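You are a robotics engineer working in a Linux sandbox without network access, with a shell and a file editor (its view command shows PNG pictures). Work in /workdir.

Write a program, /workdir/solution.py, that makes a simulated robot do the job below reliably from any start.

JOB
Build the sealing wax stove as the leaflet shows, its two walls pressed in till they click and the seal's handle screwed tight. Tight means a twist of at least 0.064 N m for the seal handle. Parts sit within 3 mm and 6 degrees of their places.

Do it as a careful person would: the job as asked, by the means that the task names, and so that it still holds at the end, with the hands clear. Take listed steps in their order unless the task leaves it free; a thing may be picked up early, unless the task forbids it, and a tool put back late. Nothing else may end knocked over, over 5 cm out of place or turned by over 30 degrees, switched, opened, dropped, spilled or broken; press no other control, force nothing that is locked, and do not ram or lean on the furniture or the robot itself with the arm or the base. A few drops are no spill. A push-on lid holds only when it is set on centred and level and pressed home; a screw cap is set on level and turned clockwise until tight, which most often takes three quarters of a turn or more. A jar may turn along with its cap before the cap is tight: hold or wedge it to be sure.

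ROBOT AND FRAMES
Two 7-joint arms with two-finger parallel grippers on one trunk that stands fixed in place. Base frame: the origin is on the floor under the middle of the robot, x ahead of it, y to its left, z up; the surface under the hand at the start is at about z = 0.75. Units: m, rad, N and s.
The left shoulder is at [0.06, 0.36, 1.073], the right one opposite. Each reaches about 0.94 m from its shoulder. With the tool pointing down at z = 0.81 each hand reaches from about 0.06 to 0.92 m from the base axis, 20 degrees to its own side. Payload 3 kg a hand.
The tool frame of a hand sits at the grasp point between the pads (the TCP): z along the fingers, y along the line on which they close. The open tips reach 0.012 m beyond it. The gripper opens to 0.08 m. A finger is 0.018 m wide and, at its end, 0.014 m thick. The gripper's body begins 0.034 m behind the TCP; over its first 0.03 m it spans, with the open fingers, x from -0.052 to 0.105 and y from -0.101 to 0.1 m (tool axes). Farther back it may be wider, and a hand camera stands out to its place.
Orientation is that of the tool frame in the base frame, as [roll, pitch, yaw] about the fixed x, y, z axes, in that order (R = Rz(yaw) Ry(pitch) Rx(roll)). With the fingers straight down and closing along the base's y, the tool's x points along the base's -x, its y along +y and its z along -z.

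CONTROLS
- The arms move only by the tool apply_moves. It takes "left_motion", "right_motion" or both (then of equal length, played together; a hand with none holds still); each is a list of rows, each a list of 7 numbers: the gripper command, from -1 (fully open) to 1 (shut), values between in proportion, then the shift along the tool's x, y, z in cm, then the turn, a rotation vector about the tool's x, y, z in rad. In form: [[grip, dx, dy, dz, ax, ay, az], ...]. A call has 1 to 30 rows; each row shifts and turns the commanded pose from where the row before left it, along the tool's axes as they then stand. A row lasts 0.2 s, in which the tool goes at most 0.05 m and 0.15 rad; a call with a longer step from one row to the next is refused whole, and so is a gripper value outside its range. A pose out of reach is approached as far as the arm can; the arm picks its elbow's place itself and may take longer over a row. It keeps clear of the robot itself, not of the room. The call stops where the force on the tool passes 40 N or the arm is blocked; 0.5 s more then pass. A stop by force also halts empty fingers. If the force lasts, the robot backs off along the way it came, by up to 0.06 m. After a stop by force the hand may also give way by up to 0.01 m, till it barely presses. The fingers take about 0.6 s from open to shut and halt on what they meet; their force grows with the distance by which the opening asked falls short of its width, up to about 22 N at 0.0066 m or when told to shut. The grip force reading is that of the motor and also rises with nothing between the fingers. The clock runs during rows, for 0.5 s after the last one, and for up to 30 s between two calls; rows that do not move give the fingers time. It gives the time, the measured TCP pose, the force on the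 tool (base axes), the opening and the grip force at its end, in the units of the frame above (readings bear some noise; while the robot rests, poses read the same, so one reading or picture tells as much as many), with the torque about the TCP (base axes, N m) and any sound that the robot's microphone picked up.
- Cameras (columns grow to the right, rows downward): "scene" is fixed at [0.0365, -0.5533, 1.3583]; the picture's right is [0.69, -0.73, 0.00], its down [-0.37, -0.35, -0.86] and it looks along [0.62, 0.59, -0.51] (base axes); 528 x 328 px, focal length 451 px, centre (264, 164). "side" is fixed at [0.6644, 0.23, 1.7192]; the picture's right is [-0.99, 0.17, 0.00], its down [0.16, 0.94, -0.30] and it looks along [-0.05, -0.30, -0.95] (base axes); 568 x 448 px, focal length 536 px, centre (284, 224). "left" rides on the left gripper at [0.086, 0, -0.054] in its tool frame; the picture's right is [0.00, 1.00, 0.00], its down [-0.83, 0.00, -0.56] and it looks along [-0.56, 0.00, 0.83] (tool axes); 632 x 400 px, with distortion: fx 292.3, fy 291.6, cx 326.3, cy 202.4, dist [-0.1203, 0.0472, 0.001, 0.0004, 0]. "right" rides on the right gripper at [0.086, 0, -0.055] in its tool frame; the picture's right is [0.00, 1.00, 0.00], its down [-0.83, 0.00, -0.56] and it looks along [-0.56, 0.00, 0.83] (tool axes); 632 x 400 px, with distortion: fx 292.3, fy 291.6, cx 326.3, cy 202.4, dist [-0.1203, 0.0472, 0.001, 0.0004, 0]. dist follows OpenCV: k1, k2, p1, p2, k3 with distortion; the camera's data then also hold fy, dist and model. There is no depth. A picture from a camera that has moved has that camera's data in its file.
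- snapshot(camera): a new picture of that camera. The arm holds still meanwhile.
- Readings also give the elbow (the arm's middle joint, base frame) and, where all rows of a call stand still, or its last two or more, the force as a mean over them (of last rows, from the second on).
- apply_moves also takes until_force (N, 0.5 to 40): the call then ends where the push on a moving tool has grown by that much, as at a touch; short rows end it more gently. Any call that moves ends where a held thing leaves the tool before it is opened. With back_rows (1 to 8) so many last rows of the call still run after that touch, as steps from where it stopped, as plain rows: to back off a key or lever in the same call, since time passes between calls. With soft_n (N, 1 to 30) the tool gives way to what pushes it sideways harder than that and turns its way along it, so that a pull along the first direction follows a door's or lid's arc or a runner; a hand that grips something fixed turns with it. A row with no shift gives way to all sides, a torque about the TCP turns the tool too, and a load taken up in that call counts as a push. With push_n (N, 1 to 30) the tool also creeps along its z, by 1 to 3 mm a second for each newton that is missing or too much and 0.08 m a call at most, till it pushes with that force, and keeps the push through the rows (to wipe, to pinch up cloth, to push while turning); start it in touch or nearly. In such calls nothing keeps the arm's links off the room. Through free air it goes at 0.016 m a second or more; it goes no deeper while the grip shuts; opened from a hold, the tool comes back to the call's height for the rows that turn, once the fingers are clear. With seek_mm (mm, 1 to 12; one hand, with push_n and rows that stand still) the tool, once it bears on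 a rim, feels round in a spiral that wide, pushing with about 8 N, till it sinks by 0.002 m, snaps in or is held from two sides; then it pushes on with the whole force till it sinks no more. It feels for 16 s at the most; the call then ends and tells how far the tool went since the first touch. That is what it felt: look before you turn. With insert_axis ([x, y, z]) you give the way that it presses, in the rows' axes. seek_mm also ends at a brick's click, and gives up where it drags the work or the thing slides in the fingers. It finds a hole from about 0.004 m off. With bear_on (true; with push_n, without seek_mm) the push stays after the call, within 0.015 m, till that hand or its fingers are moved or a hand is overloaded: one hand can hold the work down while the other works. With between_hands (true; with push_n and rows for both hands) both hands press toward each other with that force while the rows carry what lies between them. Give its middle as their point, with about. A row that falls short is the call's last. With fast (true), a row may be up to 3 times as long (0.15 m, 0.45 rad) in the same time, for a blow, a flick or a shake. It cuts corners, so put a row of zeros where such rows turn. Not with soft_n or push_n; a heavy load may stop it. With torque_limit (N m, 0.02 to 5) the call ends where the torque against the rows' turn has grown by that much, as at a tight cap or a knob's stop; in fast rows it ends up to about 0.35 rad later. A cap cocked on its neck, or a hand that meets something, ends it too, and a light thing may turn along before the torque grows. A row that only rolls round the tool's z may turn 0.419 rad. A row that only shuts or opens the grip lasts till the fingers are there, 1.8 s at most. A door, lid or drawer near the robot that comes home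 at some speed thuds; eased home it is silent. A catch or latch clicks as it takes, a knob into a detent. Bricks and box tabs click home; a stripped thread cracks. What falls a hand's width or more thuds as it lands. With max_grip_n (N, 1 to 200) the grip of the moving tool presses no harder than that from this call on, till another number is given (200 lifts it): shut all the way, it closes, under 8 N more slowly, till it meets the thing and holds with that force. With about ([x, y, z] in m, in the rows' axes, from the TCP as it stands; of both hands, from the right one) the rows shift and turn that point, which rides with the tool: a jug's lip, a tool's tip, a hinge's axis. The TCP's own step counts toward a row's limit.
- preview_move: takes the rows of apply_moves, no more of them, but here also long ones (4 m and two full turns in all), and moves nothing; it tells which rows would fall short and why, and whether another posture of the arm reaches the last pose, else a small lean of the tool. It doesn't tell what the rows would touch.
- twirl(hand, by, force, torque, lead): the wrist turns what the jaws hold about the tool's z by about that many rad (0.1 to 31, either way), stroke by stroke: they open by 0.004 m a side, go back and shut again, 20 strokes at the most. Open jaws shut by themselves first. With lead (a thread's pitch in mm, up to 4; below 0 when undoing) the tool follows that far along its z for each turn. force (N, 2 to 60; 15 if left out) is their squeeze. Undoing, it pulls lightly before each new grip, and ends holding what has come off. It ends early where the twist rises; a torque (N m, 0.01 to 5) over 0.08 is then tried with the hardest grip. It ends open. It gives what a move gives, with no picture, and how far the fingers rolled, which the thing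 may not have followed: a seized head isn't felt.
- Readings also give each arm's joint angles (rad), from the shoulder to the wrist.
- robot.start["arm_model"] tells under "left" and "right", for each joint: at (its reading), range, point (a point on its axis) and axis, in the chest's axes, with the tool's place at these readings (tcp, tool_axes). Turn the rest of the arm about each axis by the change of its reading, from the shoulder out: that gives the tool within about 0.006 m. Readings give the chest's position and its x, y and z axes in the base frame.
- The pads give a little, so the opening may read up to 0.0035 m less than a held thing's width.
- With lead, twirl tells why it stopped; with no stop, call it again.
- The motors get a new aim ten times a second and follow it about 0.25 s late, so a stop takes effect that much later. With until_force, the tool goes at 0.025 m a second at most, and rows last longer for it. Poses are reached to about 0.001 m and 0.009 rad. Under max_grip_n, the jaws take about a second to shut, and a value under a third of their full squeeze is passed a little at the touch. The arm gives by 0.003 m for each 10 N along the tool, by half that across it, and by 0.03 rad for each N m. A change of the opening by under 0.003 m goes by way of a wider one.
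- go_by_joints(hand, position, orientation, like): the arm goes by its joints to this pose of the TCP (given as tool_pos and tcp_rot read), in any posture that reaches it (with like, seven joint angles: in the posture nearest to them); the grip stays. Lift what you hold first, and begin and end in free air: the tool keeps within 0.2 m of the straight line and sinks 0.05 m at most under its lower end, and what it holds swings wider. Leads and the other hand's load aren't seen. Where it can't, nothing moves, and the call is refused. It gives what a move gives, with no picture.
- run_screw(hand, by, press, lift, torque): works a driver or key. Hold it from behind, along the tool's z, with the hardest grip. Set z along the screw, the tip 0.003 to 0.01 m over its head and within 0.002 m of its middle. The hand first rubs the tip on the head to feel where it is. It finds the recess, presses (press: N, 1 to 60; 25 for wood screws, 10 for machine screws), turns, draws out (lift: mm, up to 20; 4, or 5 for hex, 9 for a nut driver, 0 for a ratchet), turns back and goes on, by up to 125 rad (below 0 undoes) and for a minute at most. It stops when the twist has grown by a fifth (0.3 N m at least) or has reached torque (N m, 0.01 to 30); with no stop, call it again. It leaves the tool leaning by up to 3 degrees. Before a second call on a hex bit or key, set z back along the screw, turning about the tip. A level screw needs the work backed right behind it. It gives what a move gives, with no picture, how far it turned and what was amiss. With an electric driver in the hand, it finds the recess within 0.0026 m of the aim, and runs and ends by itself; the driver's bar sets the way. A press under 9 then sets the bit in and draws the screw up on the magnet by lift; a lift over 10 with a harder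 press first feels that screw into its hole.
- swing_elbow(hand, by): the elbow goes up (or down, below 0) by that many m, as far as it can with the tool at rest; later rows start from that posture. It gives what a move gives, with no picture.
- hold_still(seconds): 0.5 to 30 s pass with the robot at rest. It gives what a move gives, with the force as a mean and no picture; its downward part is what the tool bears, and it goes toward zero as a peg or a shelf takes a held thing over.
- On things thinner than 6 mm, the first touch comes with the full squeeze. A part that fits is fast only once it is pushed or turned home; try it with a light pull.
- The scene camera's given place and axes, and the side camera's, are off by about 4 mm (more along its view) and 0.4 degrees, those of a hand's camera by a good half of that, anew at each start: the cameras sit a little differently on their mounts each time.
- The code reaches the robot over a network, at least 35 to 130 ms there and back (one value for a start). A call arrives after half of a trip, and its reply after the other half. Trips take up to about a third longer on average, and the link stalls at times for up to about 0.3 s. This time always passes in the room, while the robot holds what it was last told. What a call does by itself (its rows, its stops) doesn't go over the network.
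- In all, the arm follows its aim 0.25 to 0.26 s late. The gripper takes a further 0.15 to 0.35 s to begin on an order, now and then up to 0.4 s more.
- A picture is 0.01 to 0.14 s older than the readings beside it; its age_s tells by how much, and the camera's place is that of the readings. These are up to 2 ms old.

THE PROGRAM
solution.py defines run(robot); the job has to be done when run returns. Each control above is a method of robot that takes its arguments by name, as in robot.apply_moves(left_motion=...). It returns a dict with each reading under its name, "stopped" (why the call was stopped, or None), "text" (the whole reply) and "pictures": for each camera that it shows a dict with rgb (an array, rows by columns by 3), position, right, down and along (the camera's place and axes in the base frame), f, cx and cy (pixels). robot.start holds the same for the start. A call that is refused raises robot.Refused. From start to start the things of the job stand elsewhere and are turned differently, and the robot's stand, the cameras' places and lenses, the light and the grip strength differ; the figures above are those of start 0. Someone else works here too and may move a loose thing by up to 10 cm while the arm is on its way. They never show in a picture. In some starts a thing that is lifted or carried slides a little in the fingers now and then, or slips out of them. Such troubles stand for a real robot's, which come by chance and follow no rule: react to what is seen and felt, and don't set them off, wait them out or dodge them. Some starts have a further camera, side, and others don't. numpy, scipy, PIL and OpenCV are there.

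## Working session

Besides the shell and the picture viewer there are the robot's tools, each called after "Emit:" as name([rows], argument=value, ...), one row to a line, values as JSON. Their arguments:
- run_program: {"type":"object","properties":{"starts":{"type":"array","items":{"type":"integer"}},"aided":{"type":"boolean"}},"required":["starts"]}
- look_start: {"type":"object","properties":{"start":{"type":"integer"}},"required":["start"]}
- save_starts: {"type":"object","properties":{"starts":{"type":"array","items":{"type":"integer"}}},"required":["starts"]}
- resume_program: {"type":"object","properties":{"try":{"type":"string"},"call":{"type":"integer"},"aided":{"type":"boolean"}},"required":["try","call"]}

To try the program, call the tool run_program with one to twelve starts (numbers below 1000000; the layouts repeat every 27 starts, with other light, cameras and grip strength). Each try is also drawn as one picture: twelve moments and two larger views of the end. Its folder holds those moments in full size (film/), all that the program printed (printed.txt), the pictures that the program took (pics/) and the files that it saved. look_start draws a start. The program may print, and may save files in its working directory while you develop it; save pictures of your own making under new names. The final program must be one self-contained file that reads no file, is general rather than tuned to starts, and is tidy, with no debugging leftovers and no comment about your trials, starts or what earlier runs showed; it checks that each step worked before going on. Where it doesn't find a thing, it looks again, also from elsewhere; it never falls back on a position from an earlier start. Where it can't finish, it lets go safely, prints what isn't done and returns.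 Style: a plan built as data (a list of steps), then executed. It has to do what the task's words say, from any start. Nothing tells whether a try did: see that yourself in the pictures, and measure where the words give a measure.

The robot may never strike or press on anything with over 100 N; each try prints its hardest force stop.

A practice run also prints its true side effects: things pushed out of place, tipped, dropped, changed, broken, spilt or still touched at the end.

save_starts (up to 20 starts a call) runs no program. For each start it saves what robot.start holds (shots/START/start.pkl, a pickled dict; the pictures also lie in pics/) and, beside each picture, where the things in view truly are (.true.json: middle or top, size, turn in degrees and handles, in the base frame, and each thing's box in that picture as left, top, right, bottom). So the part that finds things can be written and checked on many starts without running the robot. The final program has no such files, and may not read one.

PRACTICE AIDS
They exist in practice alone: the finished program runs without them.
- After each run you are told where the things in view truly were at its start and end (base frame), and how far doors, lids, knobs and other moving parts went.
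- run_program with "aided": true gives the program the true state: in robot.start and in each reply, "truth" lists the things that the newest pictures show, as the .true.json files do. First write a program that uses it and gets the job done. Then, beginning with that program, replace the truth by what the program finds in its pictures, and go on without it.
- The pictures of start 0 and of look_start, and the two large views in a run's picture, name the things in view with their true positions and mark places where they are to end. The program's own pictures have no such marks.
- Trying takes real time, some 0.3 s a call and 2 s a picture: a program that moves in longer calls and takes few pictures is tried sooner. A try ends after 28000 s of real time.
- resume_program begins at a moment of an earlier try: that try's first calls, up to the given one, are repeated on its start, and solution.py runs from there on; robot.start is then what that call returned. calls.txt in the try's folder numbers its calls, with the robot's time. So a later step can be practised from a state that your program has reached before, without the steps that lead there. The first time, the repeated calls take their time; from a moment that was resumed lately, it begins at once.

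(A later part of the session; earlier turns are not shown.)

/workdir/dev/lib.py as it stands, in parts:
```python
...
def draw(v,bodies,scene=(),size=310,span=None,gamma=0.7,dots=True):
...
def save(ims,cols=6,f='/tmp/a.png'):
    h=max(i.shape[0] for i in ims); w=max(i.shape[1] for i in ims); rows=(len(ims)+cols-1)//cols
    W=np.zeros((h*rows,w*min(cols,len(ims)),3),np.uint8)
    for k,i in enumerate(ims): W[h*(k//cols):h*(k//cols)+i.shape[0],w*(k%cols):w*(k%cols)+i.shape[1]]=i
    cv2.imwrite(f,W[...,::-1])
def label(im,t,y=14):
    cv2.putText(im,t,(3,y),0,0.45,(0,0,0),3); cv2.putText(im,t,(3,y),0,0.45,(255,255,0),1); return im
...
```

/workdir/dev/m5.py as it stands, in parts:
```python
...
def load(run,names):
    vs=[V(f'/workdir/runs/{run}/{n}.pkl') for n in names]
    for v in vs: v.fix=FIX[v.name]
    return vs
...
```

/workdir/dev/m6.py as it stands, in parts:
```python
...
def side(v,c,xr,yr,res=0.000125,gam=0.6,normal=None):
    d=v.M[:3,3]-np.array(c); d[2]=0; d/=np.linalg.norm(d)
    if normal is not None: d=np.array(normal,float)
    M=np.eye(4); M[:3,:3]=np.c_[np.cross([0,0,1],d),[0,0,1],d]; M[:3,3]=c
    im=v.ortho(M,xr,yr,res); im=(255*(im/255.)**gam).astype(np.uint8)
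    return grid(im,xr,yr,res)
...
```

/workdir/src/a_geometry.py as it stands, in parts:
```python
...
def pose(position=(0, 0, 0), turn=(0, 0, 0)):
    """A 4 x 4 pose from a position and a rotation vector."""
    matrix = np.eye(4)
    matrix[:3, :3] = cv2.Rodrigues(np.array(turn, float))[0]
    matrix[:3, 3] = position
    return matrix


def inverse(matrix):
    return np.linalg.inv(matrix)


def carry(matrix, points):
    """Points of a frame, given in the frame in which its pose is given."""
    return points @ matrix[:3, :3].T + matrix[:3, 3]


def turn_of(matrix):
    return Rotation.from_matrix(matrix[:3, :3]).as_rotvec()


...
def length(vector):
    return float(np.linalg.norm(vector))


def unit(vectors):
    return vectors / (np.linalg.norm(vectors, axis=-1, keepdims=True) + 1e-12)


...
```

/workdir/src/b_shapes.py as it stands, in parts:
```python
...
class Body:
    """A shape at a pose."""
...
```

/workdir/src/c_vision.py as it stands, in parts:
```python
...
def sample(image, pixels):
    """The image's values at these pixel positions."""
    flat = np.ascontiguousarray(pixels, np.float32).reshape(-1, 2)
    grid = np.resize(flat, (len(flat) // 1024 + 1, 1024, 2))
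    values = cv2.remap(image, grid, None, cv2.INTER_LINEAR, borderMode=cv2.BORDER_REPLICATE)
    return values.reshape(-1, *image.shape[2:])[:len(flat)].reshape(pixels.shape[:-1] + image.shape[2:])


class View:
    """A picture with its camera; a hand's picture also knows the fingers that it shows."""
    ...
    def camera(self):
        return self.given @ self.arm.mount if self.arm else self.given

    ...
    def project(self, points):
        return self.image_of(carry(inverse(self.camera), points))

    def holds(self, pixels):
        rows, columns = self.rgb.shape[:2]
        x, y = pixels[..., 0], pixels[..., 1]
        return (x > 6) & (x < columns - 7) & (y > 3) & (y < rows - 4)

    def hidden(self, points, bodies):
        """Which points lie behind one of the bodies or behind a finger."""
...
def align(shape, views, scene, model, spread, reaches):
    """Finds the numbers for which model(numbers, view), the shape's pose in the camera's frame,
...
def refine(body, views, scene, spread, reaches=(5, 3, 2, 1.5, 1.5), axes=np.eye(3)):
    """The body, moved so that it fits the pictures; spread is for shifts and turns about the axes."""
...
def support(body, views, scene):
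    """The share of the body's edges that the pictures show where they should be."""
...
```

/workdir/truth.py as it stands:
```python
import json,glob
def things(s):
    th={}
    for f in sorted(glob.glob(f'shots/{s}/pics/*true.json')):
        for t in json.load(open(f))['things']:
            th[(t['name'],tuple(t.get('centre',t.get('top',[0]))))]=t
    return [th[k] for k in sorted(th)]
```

```bash
cd /workdir
cat > dev/data.py <<'EOF'
from lib import *
import os
from truth import things
NAMES={'blue project board':'board','stone slab':'slab','tea light':'light','melting pan':'pan','wax bead pot':'pot','six-sided seal head':'head','seal handle':'handle','wax stove leaflet':'leaflet','hob plate':'hob','side wall':'wall'}
SETS=sorted(glob.glob('/workdir/runs/*/data.pkl'),key=lambda f:int(f.split('start')[1].split('/')[0]))
class Set:
    def __init__(s,f):
        s.n=int(f.split('start')[1].split('/')[0]); d=pickle.load(open(f,'rb')); s.d=d
        s.arms={k:types.SimpleNamespace(side=k,mount=np.eye(4),tool=None,width=0.08,blue=None) for k in('left','right')}
        s.truth={}
        for t in list(d['start']['truth'])+[t for e in d['log'] for t in e['truth']]:
            if t['name'] in NAMES:
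                L=s.truth.setdefault(NAMES[t['name']],[])
                if not any(length(np.array(t['centre'])-u['centre'])<0.01 for u in L): L.append(t)
        s.start={}
        for k,p in d['start']['pictures'].items():
            a=s.arms.get(k)
            if a: a.tool=pose(d['start'][k+'_tool_pos']); a.tool[:3,:3]=Rotation.from_euler('xyz',d['start'][k+'_tcp_rot']).as_matrix()
            s.start[k]=View(p,a)
        s.views=[]
        for e in d['log']:
            a=s.arms[e['side']]; a.tool=e['tool']; a.width=e['width']; v=View(e['picture'],a); v.tag=e['tag']; s.views.append(v)
    def get(s,tag,side=None): return [v for v in s.views if v.tag==tag and side in(None,v.arm.side)]
    def c(s,n): return np.array(s.truth[n][0]['centre'])
def sets(only=None):
    for f in SETS:
        if only is None or int(f.split('start')[1].split('/')[0]) in only: yield Set(f)
EOF
cat > dev/t2.py <<'EOF'
from data import *
for S in sets():
    for side in('left','right'):
        out=[]
        for v in [S.start[side]]+[v for v in S.views if v.arm.side==side][:7:2]:
            L=np.log(cv2.GaussianBlur(v.rgb.astype(np.float32),(0,0),1)+6); m=(L[...,2]-L[...,0]>0.35)&(L[...,1]>3.8)
            c=np.median(L[m],0); out.append('%.2f %.2f %.2f (%d%%)'%(c[0]-c[1],c[2]-c[1],c[1],m.mean()*100))
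        print(S.n,side,' | '.join(out))
EOF
cd dev; python t2.py
```

```text
0 left -0.30 0.25 4.78 (12%) | -0.30 0.25 4.73 (19%) | -0.31 0.25 4.72 (40%) | -0.31 0.25 4.72 (24%) | -0.31 0.25 4.75 (23%)
0 right -0.25 0.22 4.72 (11%) | -0.25 0.22 4.68 (9%) | -0.25 0.22 4.73 (28%) | -0.26 0.23 4.58 (25%) | -0.25 0.22 4.56 (16%)
1 left -0.26 0.26 4.84 (15%) | -0.26 0.25 4.80 (17%) | -0.26 0.26 4.87 (35%) | -0.25 0.25 4.87 (17%) | -0.25 0.25 4.75 (20%)
1 right -0.28 0.26 4.72 (19%) | -0.28 0.26 4.71 (12%) | -0.28 0.26 4.56 (24%) | -0.28 0.26 4.53 (22%) | -0.28 0.26 4.65 (16%)
3 left -0.28 0.25 4.51 (14%) | -0.28 0.25 4.54 (20%) | -0.27 0.24 4.42 (34%) | -0.28 0.25 4.39 (33%) | -0.27 0.24 4.36 (28%)
3 right -0.25 0.24 4.54 (11%) | -0.25 0.25 4.70 (13%) | -0.25 0.24 4.49 (25%) | -0.25 0.25 4.58 (25%) | -0.25 0.25 4.63 (38%)
8 left -0.30 0.26 4.84 (15%) | -0.31 0.26 4.78 (18%) | -0.31 0.26 4.74 (45%) | -0.31 0.26 4.76 (24%) | -0.31 0.26 4.79 (24%)
8 right -0.29 0.26 4.62 (12%) | -0.29 0.26 4.66 (9%) | -0.29 0.26 4.71 (28%) | -0.29 0.26 4.69 (26%) | -0.28 0.24 4.29 (27%)
9 left -0.26 0.21 4.69 (17%) | -0.25 0.21 4.78 (21%) | -0.25 0.21 4.63 (32%) | -0.26 0.21 4.73 (22%) | -0.25 0.21 4.63 (21%)
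9 right -0.29 0.24 4.76 (12%) | -0.29 0.24 4.71 (12%) | -0.28 0.23 4.55 (27%) | -0.28 0.23 4.75 (25%) | -0.29 0.24 4.77 (31%)
10 left -0.29 0.27 4.61 (16%) | -0.30 0.27 4.53 (17%) | -0.29 0.27 4.60 (31%) | -0.30 0.27 4.61 (20%) | -0.30 0.27 4.51 (23%)
10 right -0.30 0.26 4.58 (15%) | -0.30 0.26 4.60 (12%) | -0.29 0.25 4.71 (25%) | -0.29 0.25 4.56 (22%) | -0.29 0.25 4.71 (14%)
11 left -0.25 0.20 4.62 (14%) | -0.25 0.20 4.63 (19%) | -0.24 0.20 4.52 (31%) | -0.25 0.20 4.57 (18%) | -0.24 0.20 4.47 (15%)
11 right -0.24 0.22 4.92 (15%) | -0.24 0.21 4.92 (12%) | -0.23 0.21 4.65 (23%) | -0.23 0.22 4.77 (24%) | -0.24 0.22 4.95 (20%)
14 left -0.27 0.22 4.64 (12%) | -0.27 0.22 4.74 (19%) | -0.26 0.21 4.68 (35%) | -0.27 0.22 4.60 (18%) | -0.26 0.22 4.56 (20%)
14 right -0.26 0.22 4.64 (16%) | -0.26 0.21 4.78 (11%) | -0.25 0.21 4.46 (24%) | -0.25 0.21 4.66 (24%) | -0.25 0.21 4.64 (28%)
18 left -0.26 0.24 4.75 (10%) | -0.27 0.25 4.74 (19%) | -0.26 0.25 4.60 (35%) | -0.27 0.25 4.63 (19%) | -0.26 0.25 4.63 (20%)
18 right -0.28 0.26 4.75 (8%) | -0.28 0.26 4.68 (12%) | -0.28 0.26 4.60 (23%) | -0.28 0.26 4.58 (22%) | -0.28 0.26 4.64 (30%)
20 left -0.37 0.27 4.96 (15%) | -0.37 0.27 4.85 (20%) | -0.36 0.28 4.83 (37%) | -0.36 0.27 4.89 (20%) | -0.36 0.28 4.84 (20%)
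20 right -0.35 0.28 4.83 (12%) | -0.35 0.29 4.77 (12%) | -0.33 0.29 4.75 (25%) | -0.34 0.29 4.70 (24%) | -0.35 0.29 4.80 (22%)
22 left -0.34 0.32 4.54 (10%) | -0.34 0.32 4.57 (20%) | -0.33 0.31 4.61 (33%) | -0.34 0.32 4.68 (20%) | -0.33 0.32 4.59 (20%)
22 right -0.45 0.36 4.66 (15%) | -0.45 0.36 4.72 (12%) | -0.44 0.34 4.47 (25%) | -0.44 0.36 4.64 (25%) | -0.45 0.36 4.71 (21%)
23 left -0.28 0.26 4.63 (17%) | -0.28 0.26 4.65 (18%) | -0.28 0.26 4.53 (38%) | -0.28 0.26 4.62 (19%) | -0.28 0.26 4.50 (19%)
23 right -0.32 0.27 4.81 (17%) | -0.32 0.27 4.77 (11%) | -0.32 0.27 4.68 (24%) | -0.31 0.27 4.71 (24%) | -0.31 0.27 4.75 (32%)
```

```bash
cd /workdir/dev; cat > t3.py <<'EOF'
from data import *
import sys
ims=[]
SH={'light':LIGHT,'pan':PAN,'pot':POT,'head':HEAD,'handle':HANDLE}
for S in sets():
    for n in SH:
        v=S.get(n)[S.n%2]; b=Body(SH[n],pose(S.c(n)-SH[n].middle))
        ims.append(label(draw(v,[b],size=190,span=0.085,dots=False,gamma=1)[::-1,::-1].copy(),f'{S.n}'))
save(ims,10)
EOF
python t3.py
```

```text
(no output)
```

View /tmp/a.png

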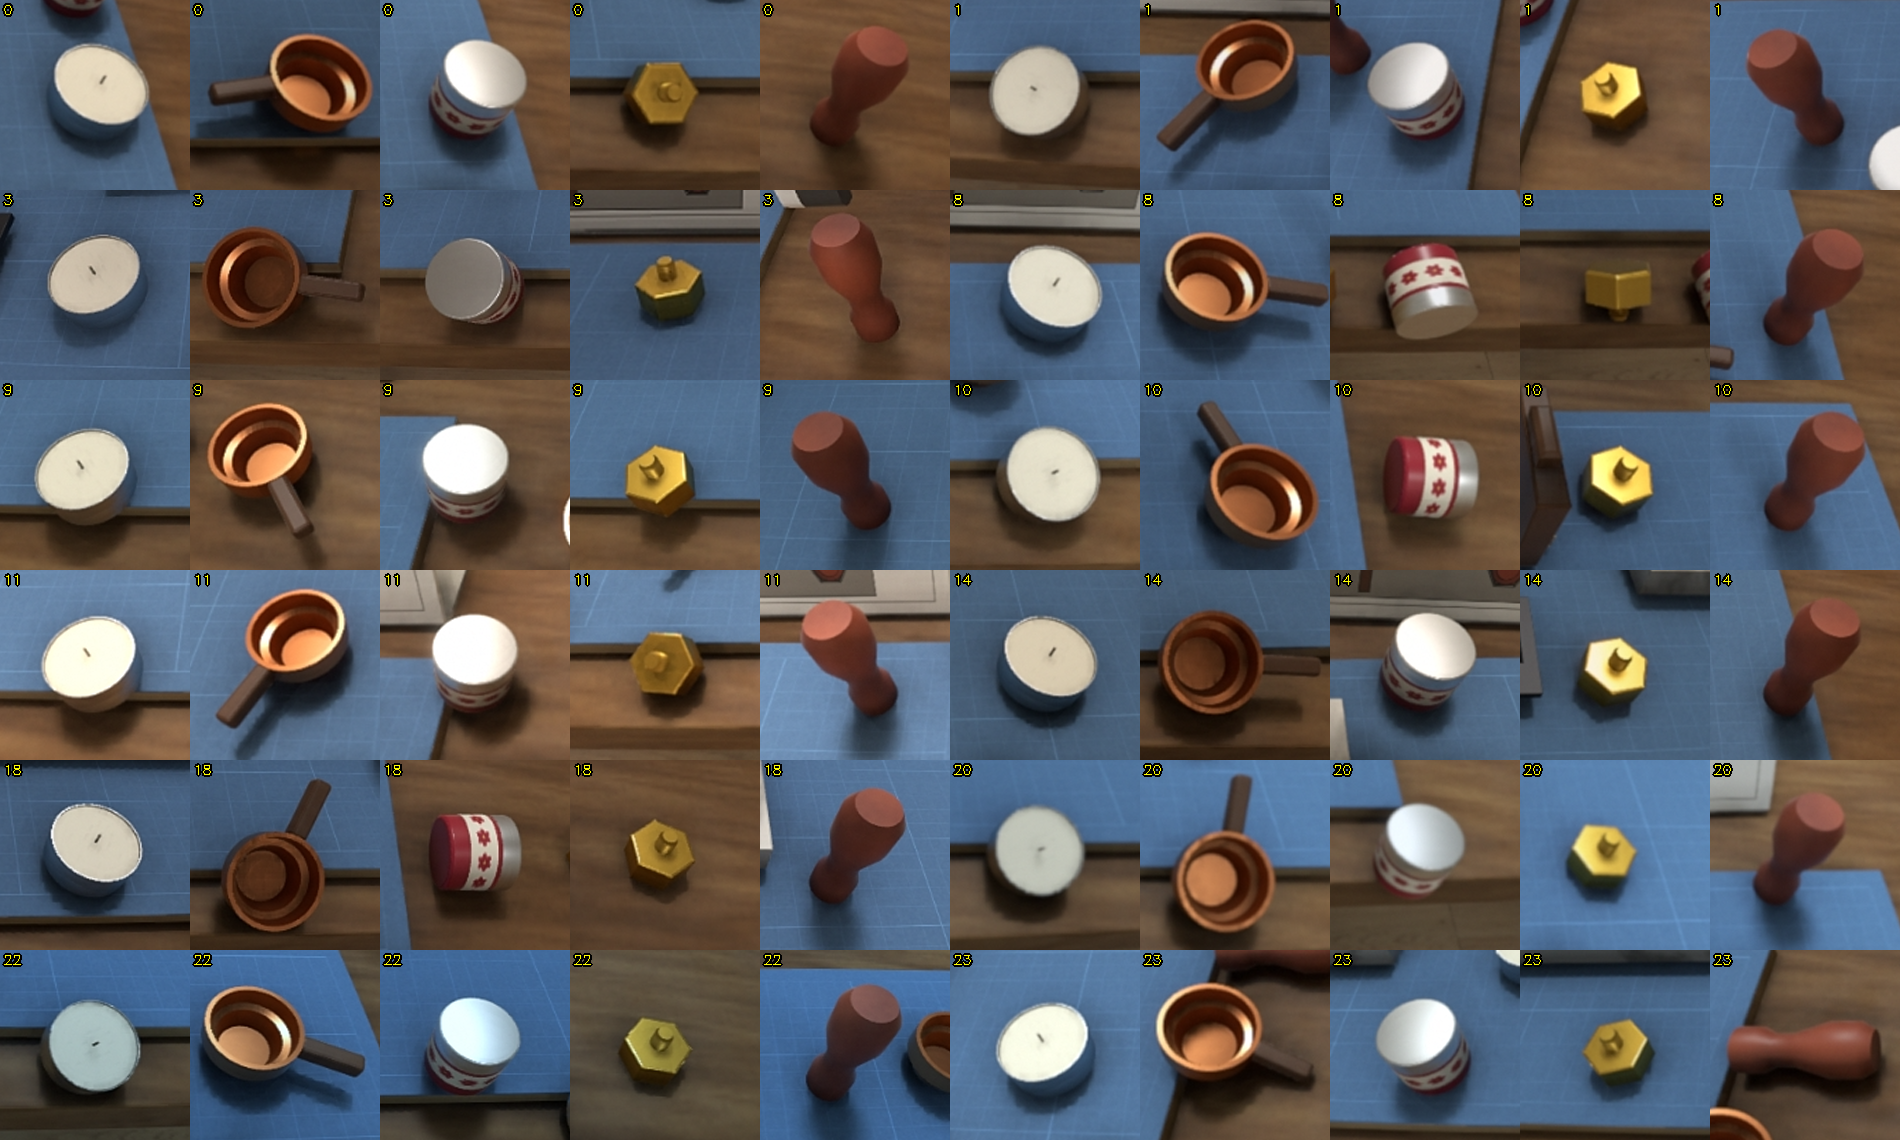

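```bash
cd /workdir/dev; cat > t4.py <<'EOF'
from data import *
def calibrate(arm,slab,views,scene=[]):
    P0=slab.pose; M0=arm.mount
    def parts(n): return P0@pose((n[0],n[1],n[2]),Z*n[3]), M0@pose(n[4:7],n[7:])
    def model(n,v):
        P,M=parts(n); return inverse(v.given@M)@P
    n=align(SLAB,views,scene,model,[.01,.01,1e-4,.05,.003,.003,.004,.006,.006,.006],(8,6,4,3,2,1.5,1.5))
    P,arm.mount=parts(n); return Body(SLAB,P)
if __name__=='__main__':
  out={}; ims=[]
  for S in sets():
    t=S.truth['slab'][0]; P=pose((*t['centre'][:2],SLAB_TOP),Z*t['yaw']*DEG)
    for side in('left','right'):
        a=S.arms[side]; vs=S.get('calib',side)+S.get('survey',side)[-1:]
        t0=time.time(); b=calibrate(a,Body(SLAB,P),vs); dt=time.time()-t0
        each=[(refine(b,[v],[],[.01,.01,0,0,0,.05],(2,1.5)).pose-b.pose)[:2,3]*1000 for v in vs]
        print(S.n,side,len(vs),'mount',a.mount[:3,3]*1000,turn_of(a.mount)*1000,'d',(b.pose-P)[:3,3]*1000,'sup %.2f'%support(b,vs,[]),'scatter %.2f'%np.abs(each).max(),'%.1fs'%dt)
        out[S.n,side]=a.mount,b.pose
        v=vs[1]; M=inverse(v.tool)@v.camera
        # finger check: crop round the predicted pad corner
        for sg in (1,-1):
            q=v.project(carry(v.tool,np.array([0.009,sg*0.04,0.012]))); A=np.array([[.25,0,q[0]-19],[0,.25,q[1]-19]])
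            im=cv2.warpAffine(v.rgb,A,(152,152),flags=cv2.INTER_CUBIC|cv2.WARP_INVERSE_MAP); im=(255*(im/255.)**.6).astype(np.uint8); cv2.drawMarker(im,(76,76),(0,255,0),markerSize=14); ims.append(label(im,f'{S.n}{side[0]}'))
  pickle.dump(out,open('mounts.pkl','wb')); save(ims,12)
EOF
python t4.py
```

```text
0 left 4 mount [ 2.91  0.83 -0.31] [ 3.23  1.33 -1.37] d [-0.96  0.6  -0.  ] sup 0.70 scatter 0.13 0.5s
0 right 4 mount [-0.15 -0.55  0.91] [-0.41  0.37  0.02] d [-0.16  0.5   0.  ] sup 0.74 scatter 0.12 0.5s
1 left 4 mount [ 1.86 -1.22 -1.07] [-4.13 -1.34  4.09] d [-0.65  0.84  0.  ] sup 0.72 scatter 0.23 0.6s
1 right 4 mount [-1.73  0.55 -2.93] [ 1.25  1.27 -0.91] d [ 0.22  0.83 -0.  ] sup 0.68 scatter 0.24 0.5s
3 left 3 mount [ 0.54 -1.34  0.82] [ 5.85 -2.56 -6.37] d [0.21 0.63 0.  ] sup 0.71 scatter 0.05 0.4s
3 right 4 mount [ 0.53  1.08 -1.9 ] [ 3.53  2.85 -2.97] d [ 0.23 -0.52 -0.  ] sup 0.71 scatter 0.21 0.6s
8 left 4 mount [ 0.91  1.49 -2.69] [4.19 2.05 2.  ] d [-0.62  0.57 -0.  ] sup 0.73 scatter 0.13 0.5s
8 right 4 mount [1.91 4.5  0.71] [ 3.17 -1.03  1.43] d [ 0.11  0.89 -0.  ] sup 0.74 scatter 0.14 0.5s
9 left 4 mount [0.08 0.07 0.15] [ 5.96 -3.32 -0.35] d [-0.24  0.9  -0.  ] sup 0.69 scatter 0.20 0.6s
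9 right 4 mount [-1.03  1.34  1.04] [-0.34 -3.11 -0.59] d [ 0.34  0.37 -0.  ] sup 0.72 scatter 0.09 0.5s
10 left 4 mount [-1.28  1.57  3.16] [ 1.15 -3.6  -0.66] d [-0.22  0.53  0.  ] sup 0.68 scatter 0.20 0.5s
10 right 4 mount [1.   0.75 2.87] [-2.25 -1.38 -3.63] d [0.53 0.48 0.  ] sup 0.71 scatter 0.32 0.5s
11 left 4 mount [-1.47  1.17 -1.68] [ 2.14  1.92 -0.9 ] d [ 1.46  0.24 -0.  ] sup 0.68 scatter 0.13 0.5s
11 right 4 mount [-1.57  1.34 -0.9 ] [ 1.18  3.8  -1.9 ] d [ 1.28 -0.25 -0.  ] sup 0.66 scatter 0.13 0.5s
14 left 4 mount [-1.1   1.91  0.64] [ 0.63  1.67 -1.33] d [ 0.74 -1.08 -0.  ] sup 0.65 scatter 0.30 0.5s
14 right 4 mount [ 0.52  0.73 -1.85] [ 3.87  0.09 -1.52] d [ 0.09 -0.67 -0.  ] sup 0.67 scatter 0.38 0.5s
18 left 4 mount [-4.09  1.47 -3.35] [ 0.93  0.65 -2.36] d [-0.49  0.69 -0.  ] sup 0.69 scatter 0.18 0.5s
18 right 4 mount [ 0.47  0.11 -4.27] [3.14 0.93 0.12] d [ 0.18  0.88 -0.  ] sup 0.69 scatter 0.13 0.5s
20 left 4 mount [ 1.13 -1.37 -0.45] [ 1.72 -0.08  0.43] d [-0.16  0.38  0.  ] sup 0.66 scatter 0.16 0.5s
20 right 4 mount [-1.43  1.7  -7.48] [ 5.46 -1.5  -0.22] d [ 0.65 -0.23 -0.01] sup 0.64 scatter 0.18 0.5s
22 left 4 mount [ 1.46 -1.21  0.61] [ 2.44 -1.74 -1.34] d [0.77 0.83 0.  ] sup 0.73 scatter 0.15 0.5s
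22 right 4 mount [-2.32  2.39 -2.48] [-2.49  0.83 -2.84] d [ 0.74 -0.09 -0.  ] sup 0.71 scatter 0.16 0.5s
23 left 4 mount [ 0.37 -0.07 -4.77] [3.94 2.97 0.67] d [-0.53  0.11 -0.  ] sup 0.70 scatter 0.32 0.5s
23 right 4 mount [-1.04  3.67 -5.25] [2.51 3.32 0.12] d [ 0.36  0.18 -0.  ] sup 0.68 scatter 0.15 0.5s
```

View /tmp/a.png

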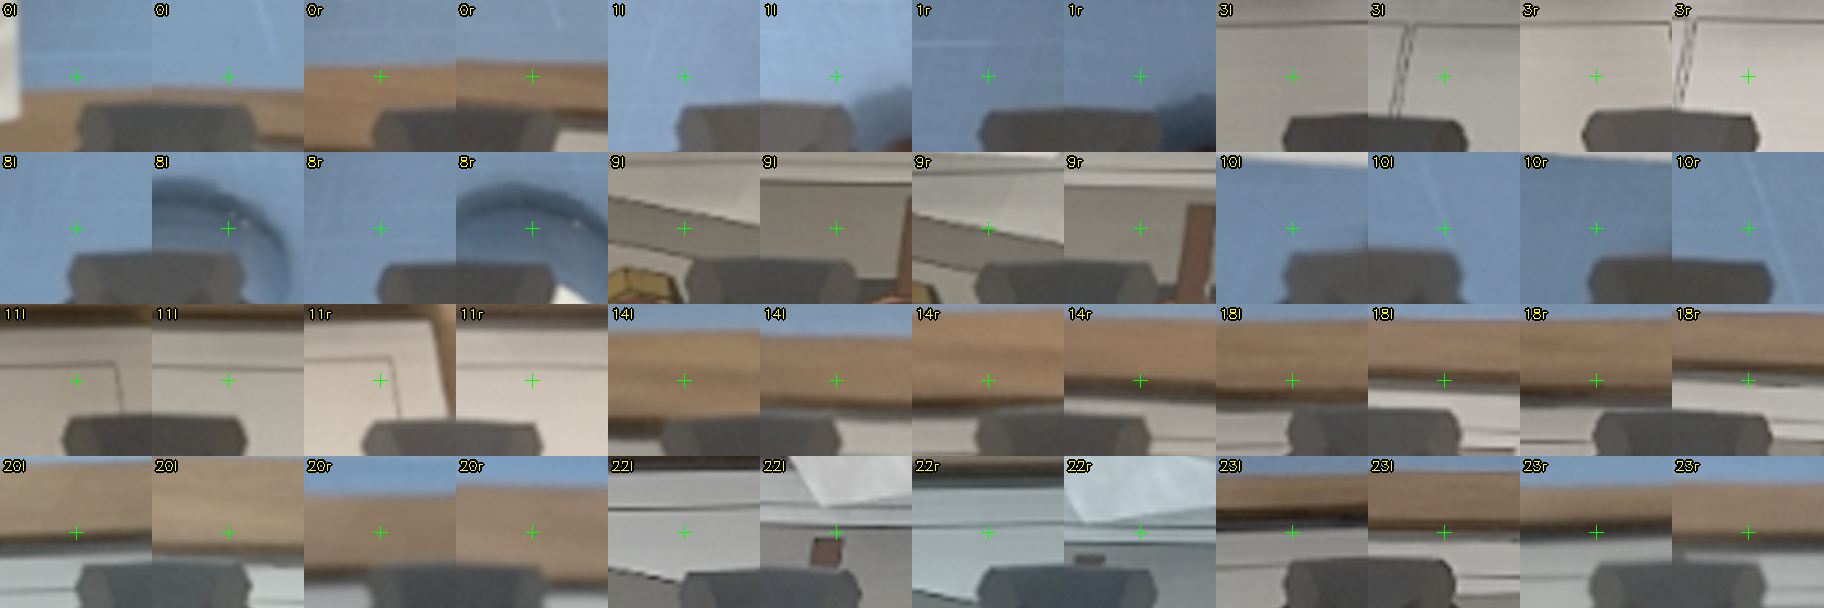

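```bash
cd /workdir/dev; cat >> data.py <<'EOF'
def calibrated(only=None):
    M=pickle.load(open('/workdir/dev/mounts.pkl','rb'))
    for S in sets(only):
        for side,a in S.arms.items(): a.mount=M[S.n,side][0]
        t=S.truth['board'][0]; S.slab=Body(SLAB,M[S.n,'right'][1]); S.board=Body(BOARD,pose((*t['centre'][:2],BOARD_TOP),Z*t['yaw']*DEG)); S.table=Body(TABLE,pose(Z*TABLE_TOP))
        yield S
EOF
cat > t5.py <<'EOF'
from data import *
SH={'light':LIGHT,'pan':PAN,'pot':POT,'head':HEAD,'handle':HANDLE,'hob':HOB,'wall':WALL}
D={}
for S in calibrated():
    ref={}
    for side in S.arms:
        L=np.log(cv2.GaussianBlur(S.start[side].rgb.astype(np.float32),(0,0),1)+6); m=(L[...,2]-L[...,0]>0.35)&(L[...,1]>3.8); ref[side]=np.median(L[m],0)
    def feat(v,P):
        L=np.log(cv2.GaussianBlur(v.rgb.astype(np.float32),(0,0),0.8)+6)-ref[v.arm.side]
        px=v.project(P); px=px[v.holds(px)]; q=sample(L.astype(np.float32),px)
        return np.c_[q[:,0]-q[:,2],q[:,0]+q[:,2]-2*q[:,1],q[:,1]]
    def add(k,f): D.setdefault(k,[]).append(f)
    for n,sh in SH.items():
        t=S.truth[n][0]
        if t['tilt']: continue
        vs=S.get('walls' if n=='wall' else n); P=pose(t['centre'],Z*t['yaw']*DEG)@pose(-sh.middle)
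        b=refine(Body(sh,P),vs,[],[.003,.003,.001,0,0,.03],(3,2,1.5))
        for v in vs+S.get('survey',vs[0].arm.side):
            pts=carry(b.pose,sh.skin); N=sh.normals@b.pose[:3,:3].T; ok=((unit(v.camera[:3,3]-pts)*N).sum(1)>0.3)&~v.hidden(pts,[b])
            z=sh.skin[:,2]*1000; up=sh.normals[:,2]>0.7
            groups={'light':{'top':up},'pan':{'bowl':sh.skin[:,1]>-0.02,'grip':sh.skin[:,1]<-0.023},'pot':{'top':up,'low':z<6,'mid':(z>7)&(z<18)},'head':{'top':up,'side':~up},'handle':{'all':z>-1},'hob':{'top':up},'wall':{'all':z>12}}[n]
            for g,m in groups.items(): add(n+' '+g,feat(v,pts[ok&m]))
    for v in S.get('survey','right')[:1]:
        g=np.random.rand(500,3)*[0.1,0.2,0]+[0.41,-0.1,-0.0087]; add('wood',feat(v,carry(S.board.pose,g)))
    for v in S.get('calib'):
        add('slab',feat(v,carry(S.slab.pose,SLAB.skin[SLAB.skin[:,2]>-1e-3])))
        g=np.random.rand(200,3)*[0.3,0.02,0]+[-0.15,-0.14,-0.0087]; add('strip',feat(v,carry(S.board.pose,g)))
W=np.zeros((4*300,4*460,3),np.uint8)
for i,(k,f) in enumerate(D.items()):
    f=np.vstack(f); print('%-12s'%k,'warm',np.percentile(f[:,0],[3,20,50,80,97]),'red',np.percentile(f[:,1],[3,20,50,80,97]),'lum',np.percentile(f[:,2],[3,20,50,80,97]))
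    H=np.histogram2d(-f[:,1],f[:,0],[np.linspace(-1.5,1.5,151),np.linspace(-0.6,4,231)])[0]; im=cv2.resize((255*(H/H.max())**0.4).astype(np.uint8),None,fx=2,fy=2,interpolation=0); im=cv2.cvtColor(im,cv2.COLOR_GRAY2RGB)
    for w in np.arange(0,4,.5): im[::4,int((w+.6)*100)]=(0,160,0)
    for r in np.arange(-1,1.1,.5): im[int((1.5-r)*100),::4]=(0,160,0)
    W[300*(i//4):300*(i//4)+300,460*(i%4):460*(i%4)+460]=label(im,k)
cv2.imwrite('/tmp/a.png',W)
EOF
python t5.py
```

```text
light top    warm [0.52 0.62 0.66 0.67 0.68] red [-0.08 -0.04 -0.04 -0.03  0.02] lum [0.41 0.6  0.66 0.75 0.85]
pan bowl     warm [0.56 1.15 1.51 2.44 2.7 ] red [-0.17 -0.04  0.04  0.1   0.2 ] lum [-1.61 -1.32 -0.83 -0.02  0.5 ]
pan grip     warm [0.26 0.7  0.87 0.98 1.22] red [0.04 0.1  0.11 0.15 0.2 ] lum [-1.3  -0.95 -0.41 -0.26 -0.12]
pot top      warm [0.48 0.55 0.58 0.6  0.71] red [-0.01  0.01  0.02  0.04  0.06] lum [0.14 0.4  0.64 0.77 0.91]
pot low      warm [0.17 0.44 0.76 1.17 1.4 ] red [0.13 0.27 0.47 0.84 1.2 ] lum [-1.94 -1.6  -1.25 -0.88 -0.5 ]
pot mid      warm [0.57 0.68 0.77 0.89 1.03] red [0.   0.11 0.18 0.26 0.39] lum [-0.97 -0.7  -0.51 -0.3  -0.08]
handle all   warm [0.68 1.08 1.24 1.41 1.62] red [0.26 0.36 0.42 0.49 0.54] lum [-1.5  -1.24 -1.   -0.53 -0.12]
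hob top      warm [0.02 0.12 0.49 0.52 0.55] red [-0.    0.04  0.07  0.08  0.1 ] lum [-1.47 -0.8  -0.52 -0.28 -0.11]
wall all     warm [0.83 0.95 1.05 1.13 1.24] red [0.03 0.08 0.12 0.17 0.21] lum [-1.31 -1.04 -0.91 -0.64 -0.25]
wood         warm [1.13 1.16 1.19 1.23 1.26] red [-0.07 -0.05 -0.03 -0.01  0.01] lum [-0.46 -0.35 -0.27 -0.17 -0.09]
slab         warm [0.43 0.61 0.63 0.65 0.7 ] red [-0.02 -0.01  0.    0.01  0.04] lum [-0.39  0.17  0.43  0.59  0.72]
strip        warm [0.68 1.16 1.21 1.25 1.34] red [-0.11 -0.08 -0.05 -0.02  0.04] lum [-1.1  -0.71 -0.44 -0.26  0.23]
head top     warm [0.53 0.94 1.47 1.68 1.84] red [-0.71 -0.62 -0.51 -0.2  -0.  ] lum [-0.45 -0.11  0.19  0.6   0.87]
head side    warm [0.35 0.91 1.56 2.11 2.53] red [-0.97 -0.73 -0.55 -0.31 -0.08] lum [-1.38 -1.05 -0.74 -0.22  0.28]
```

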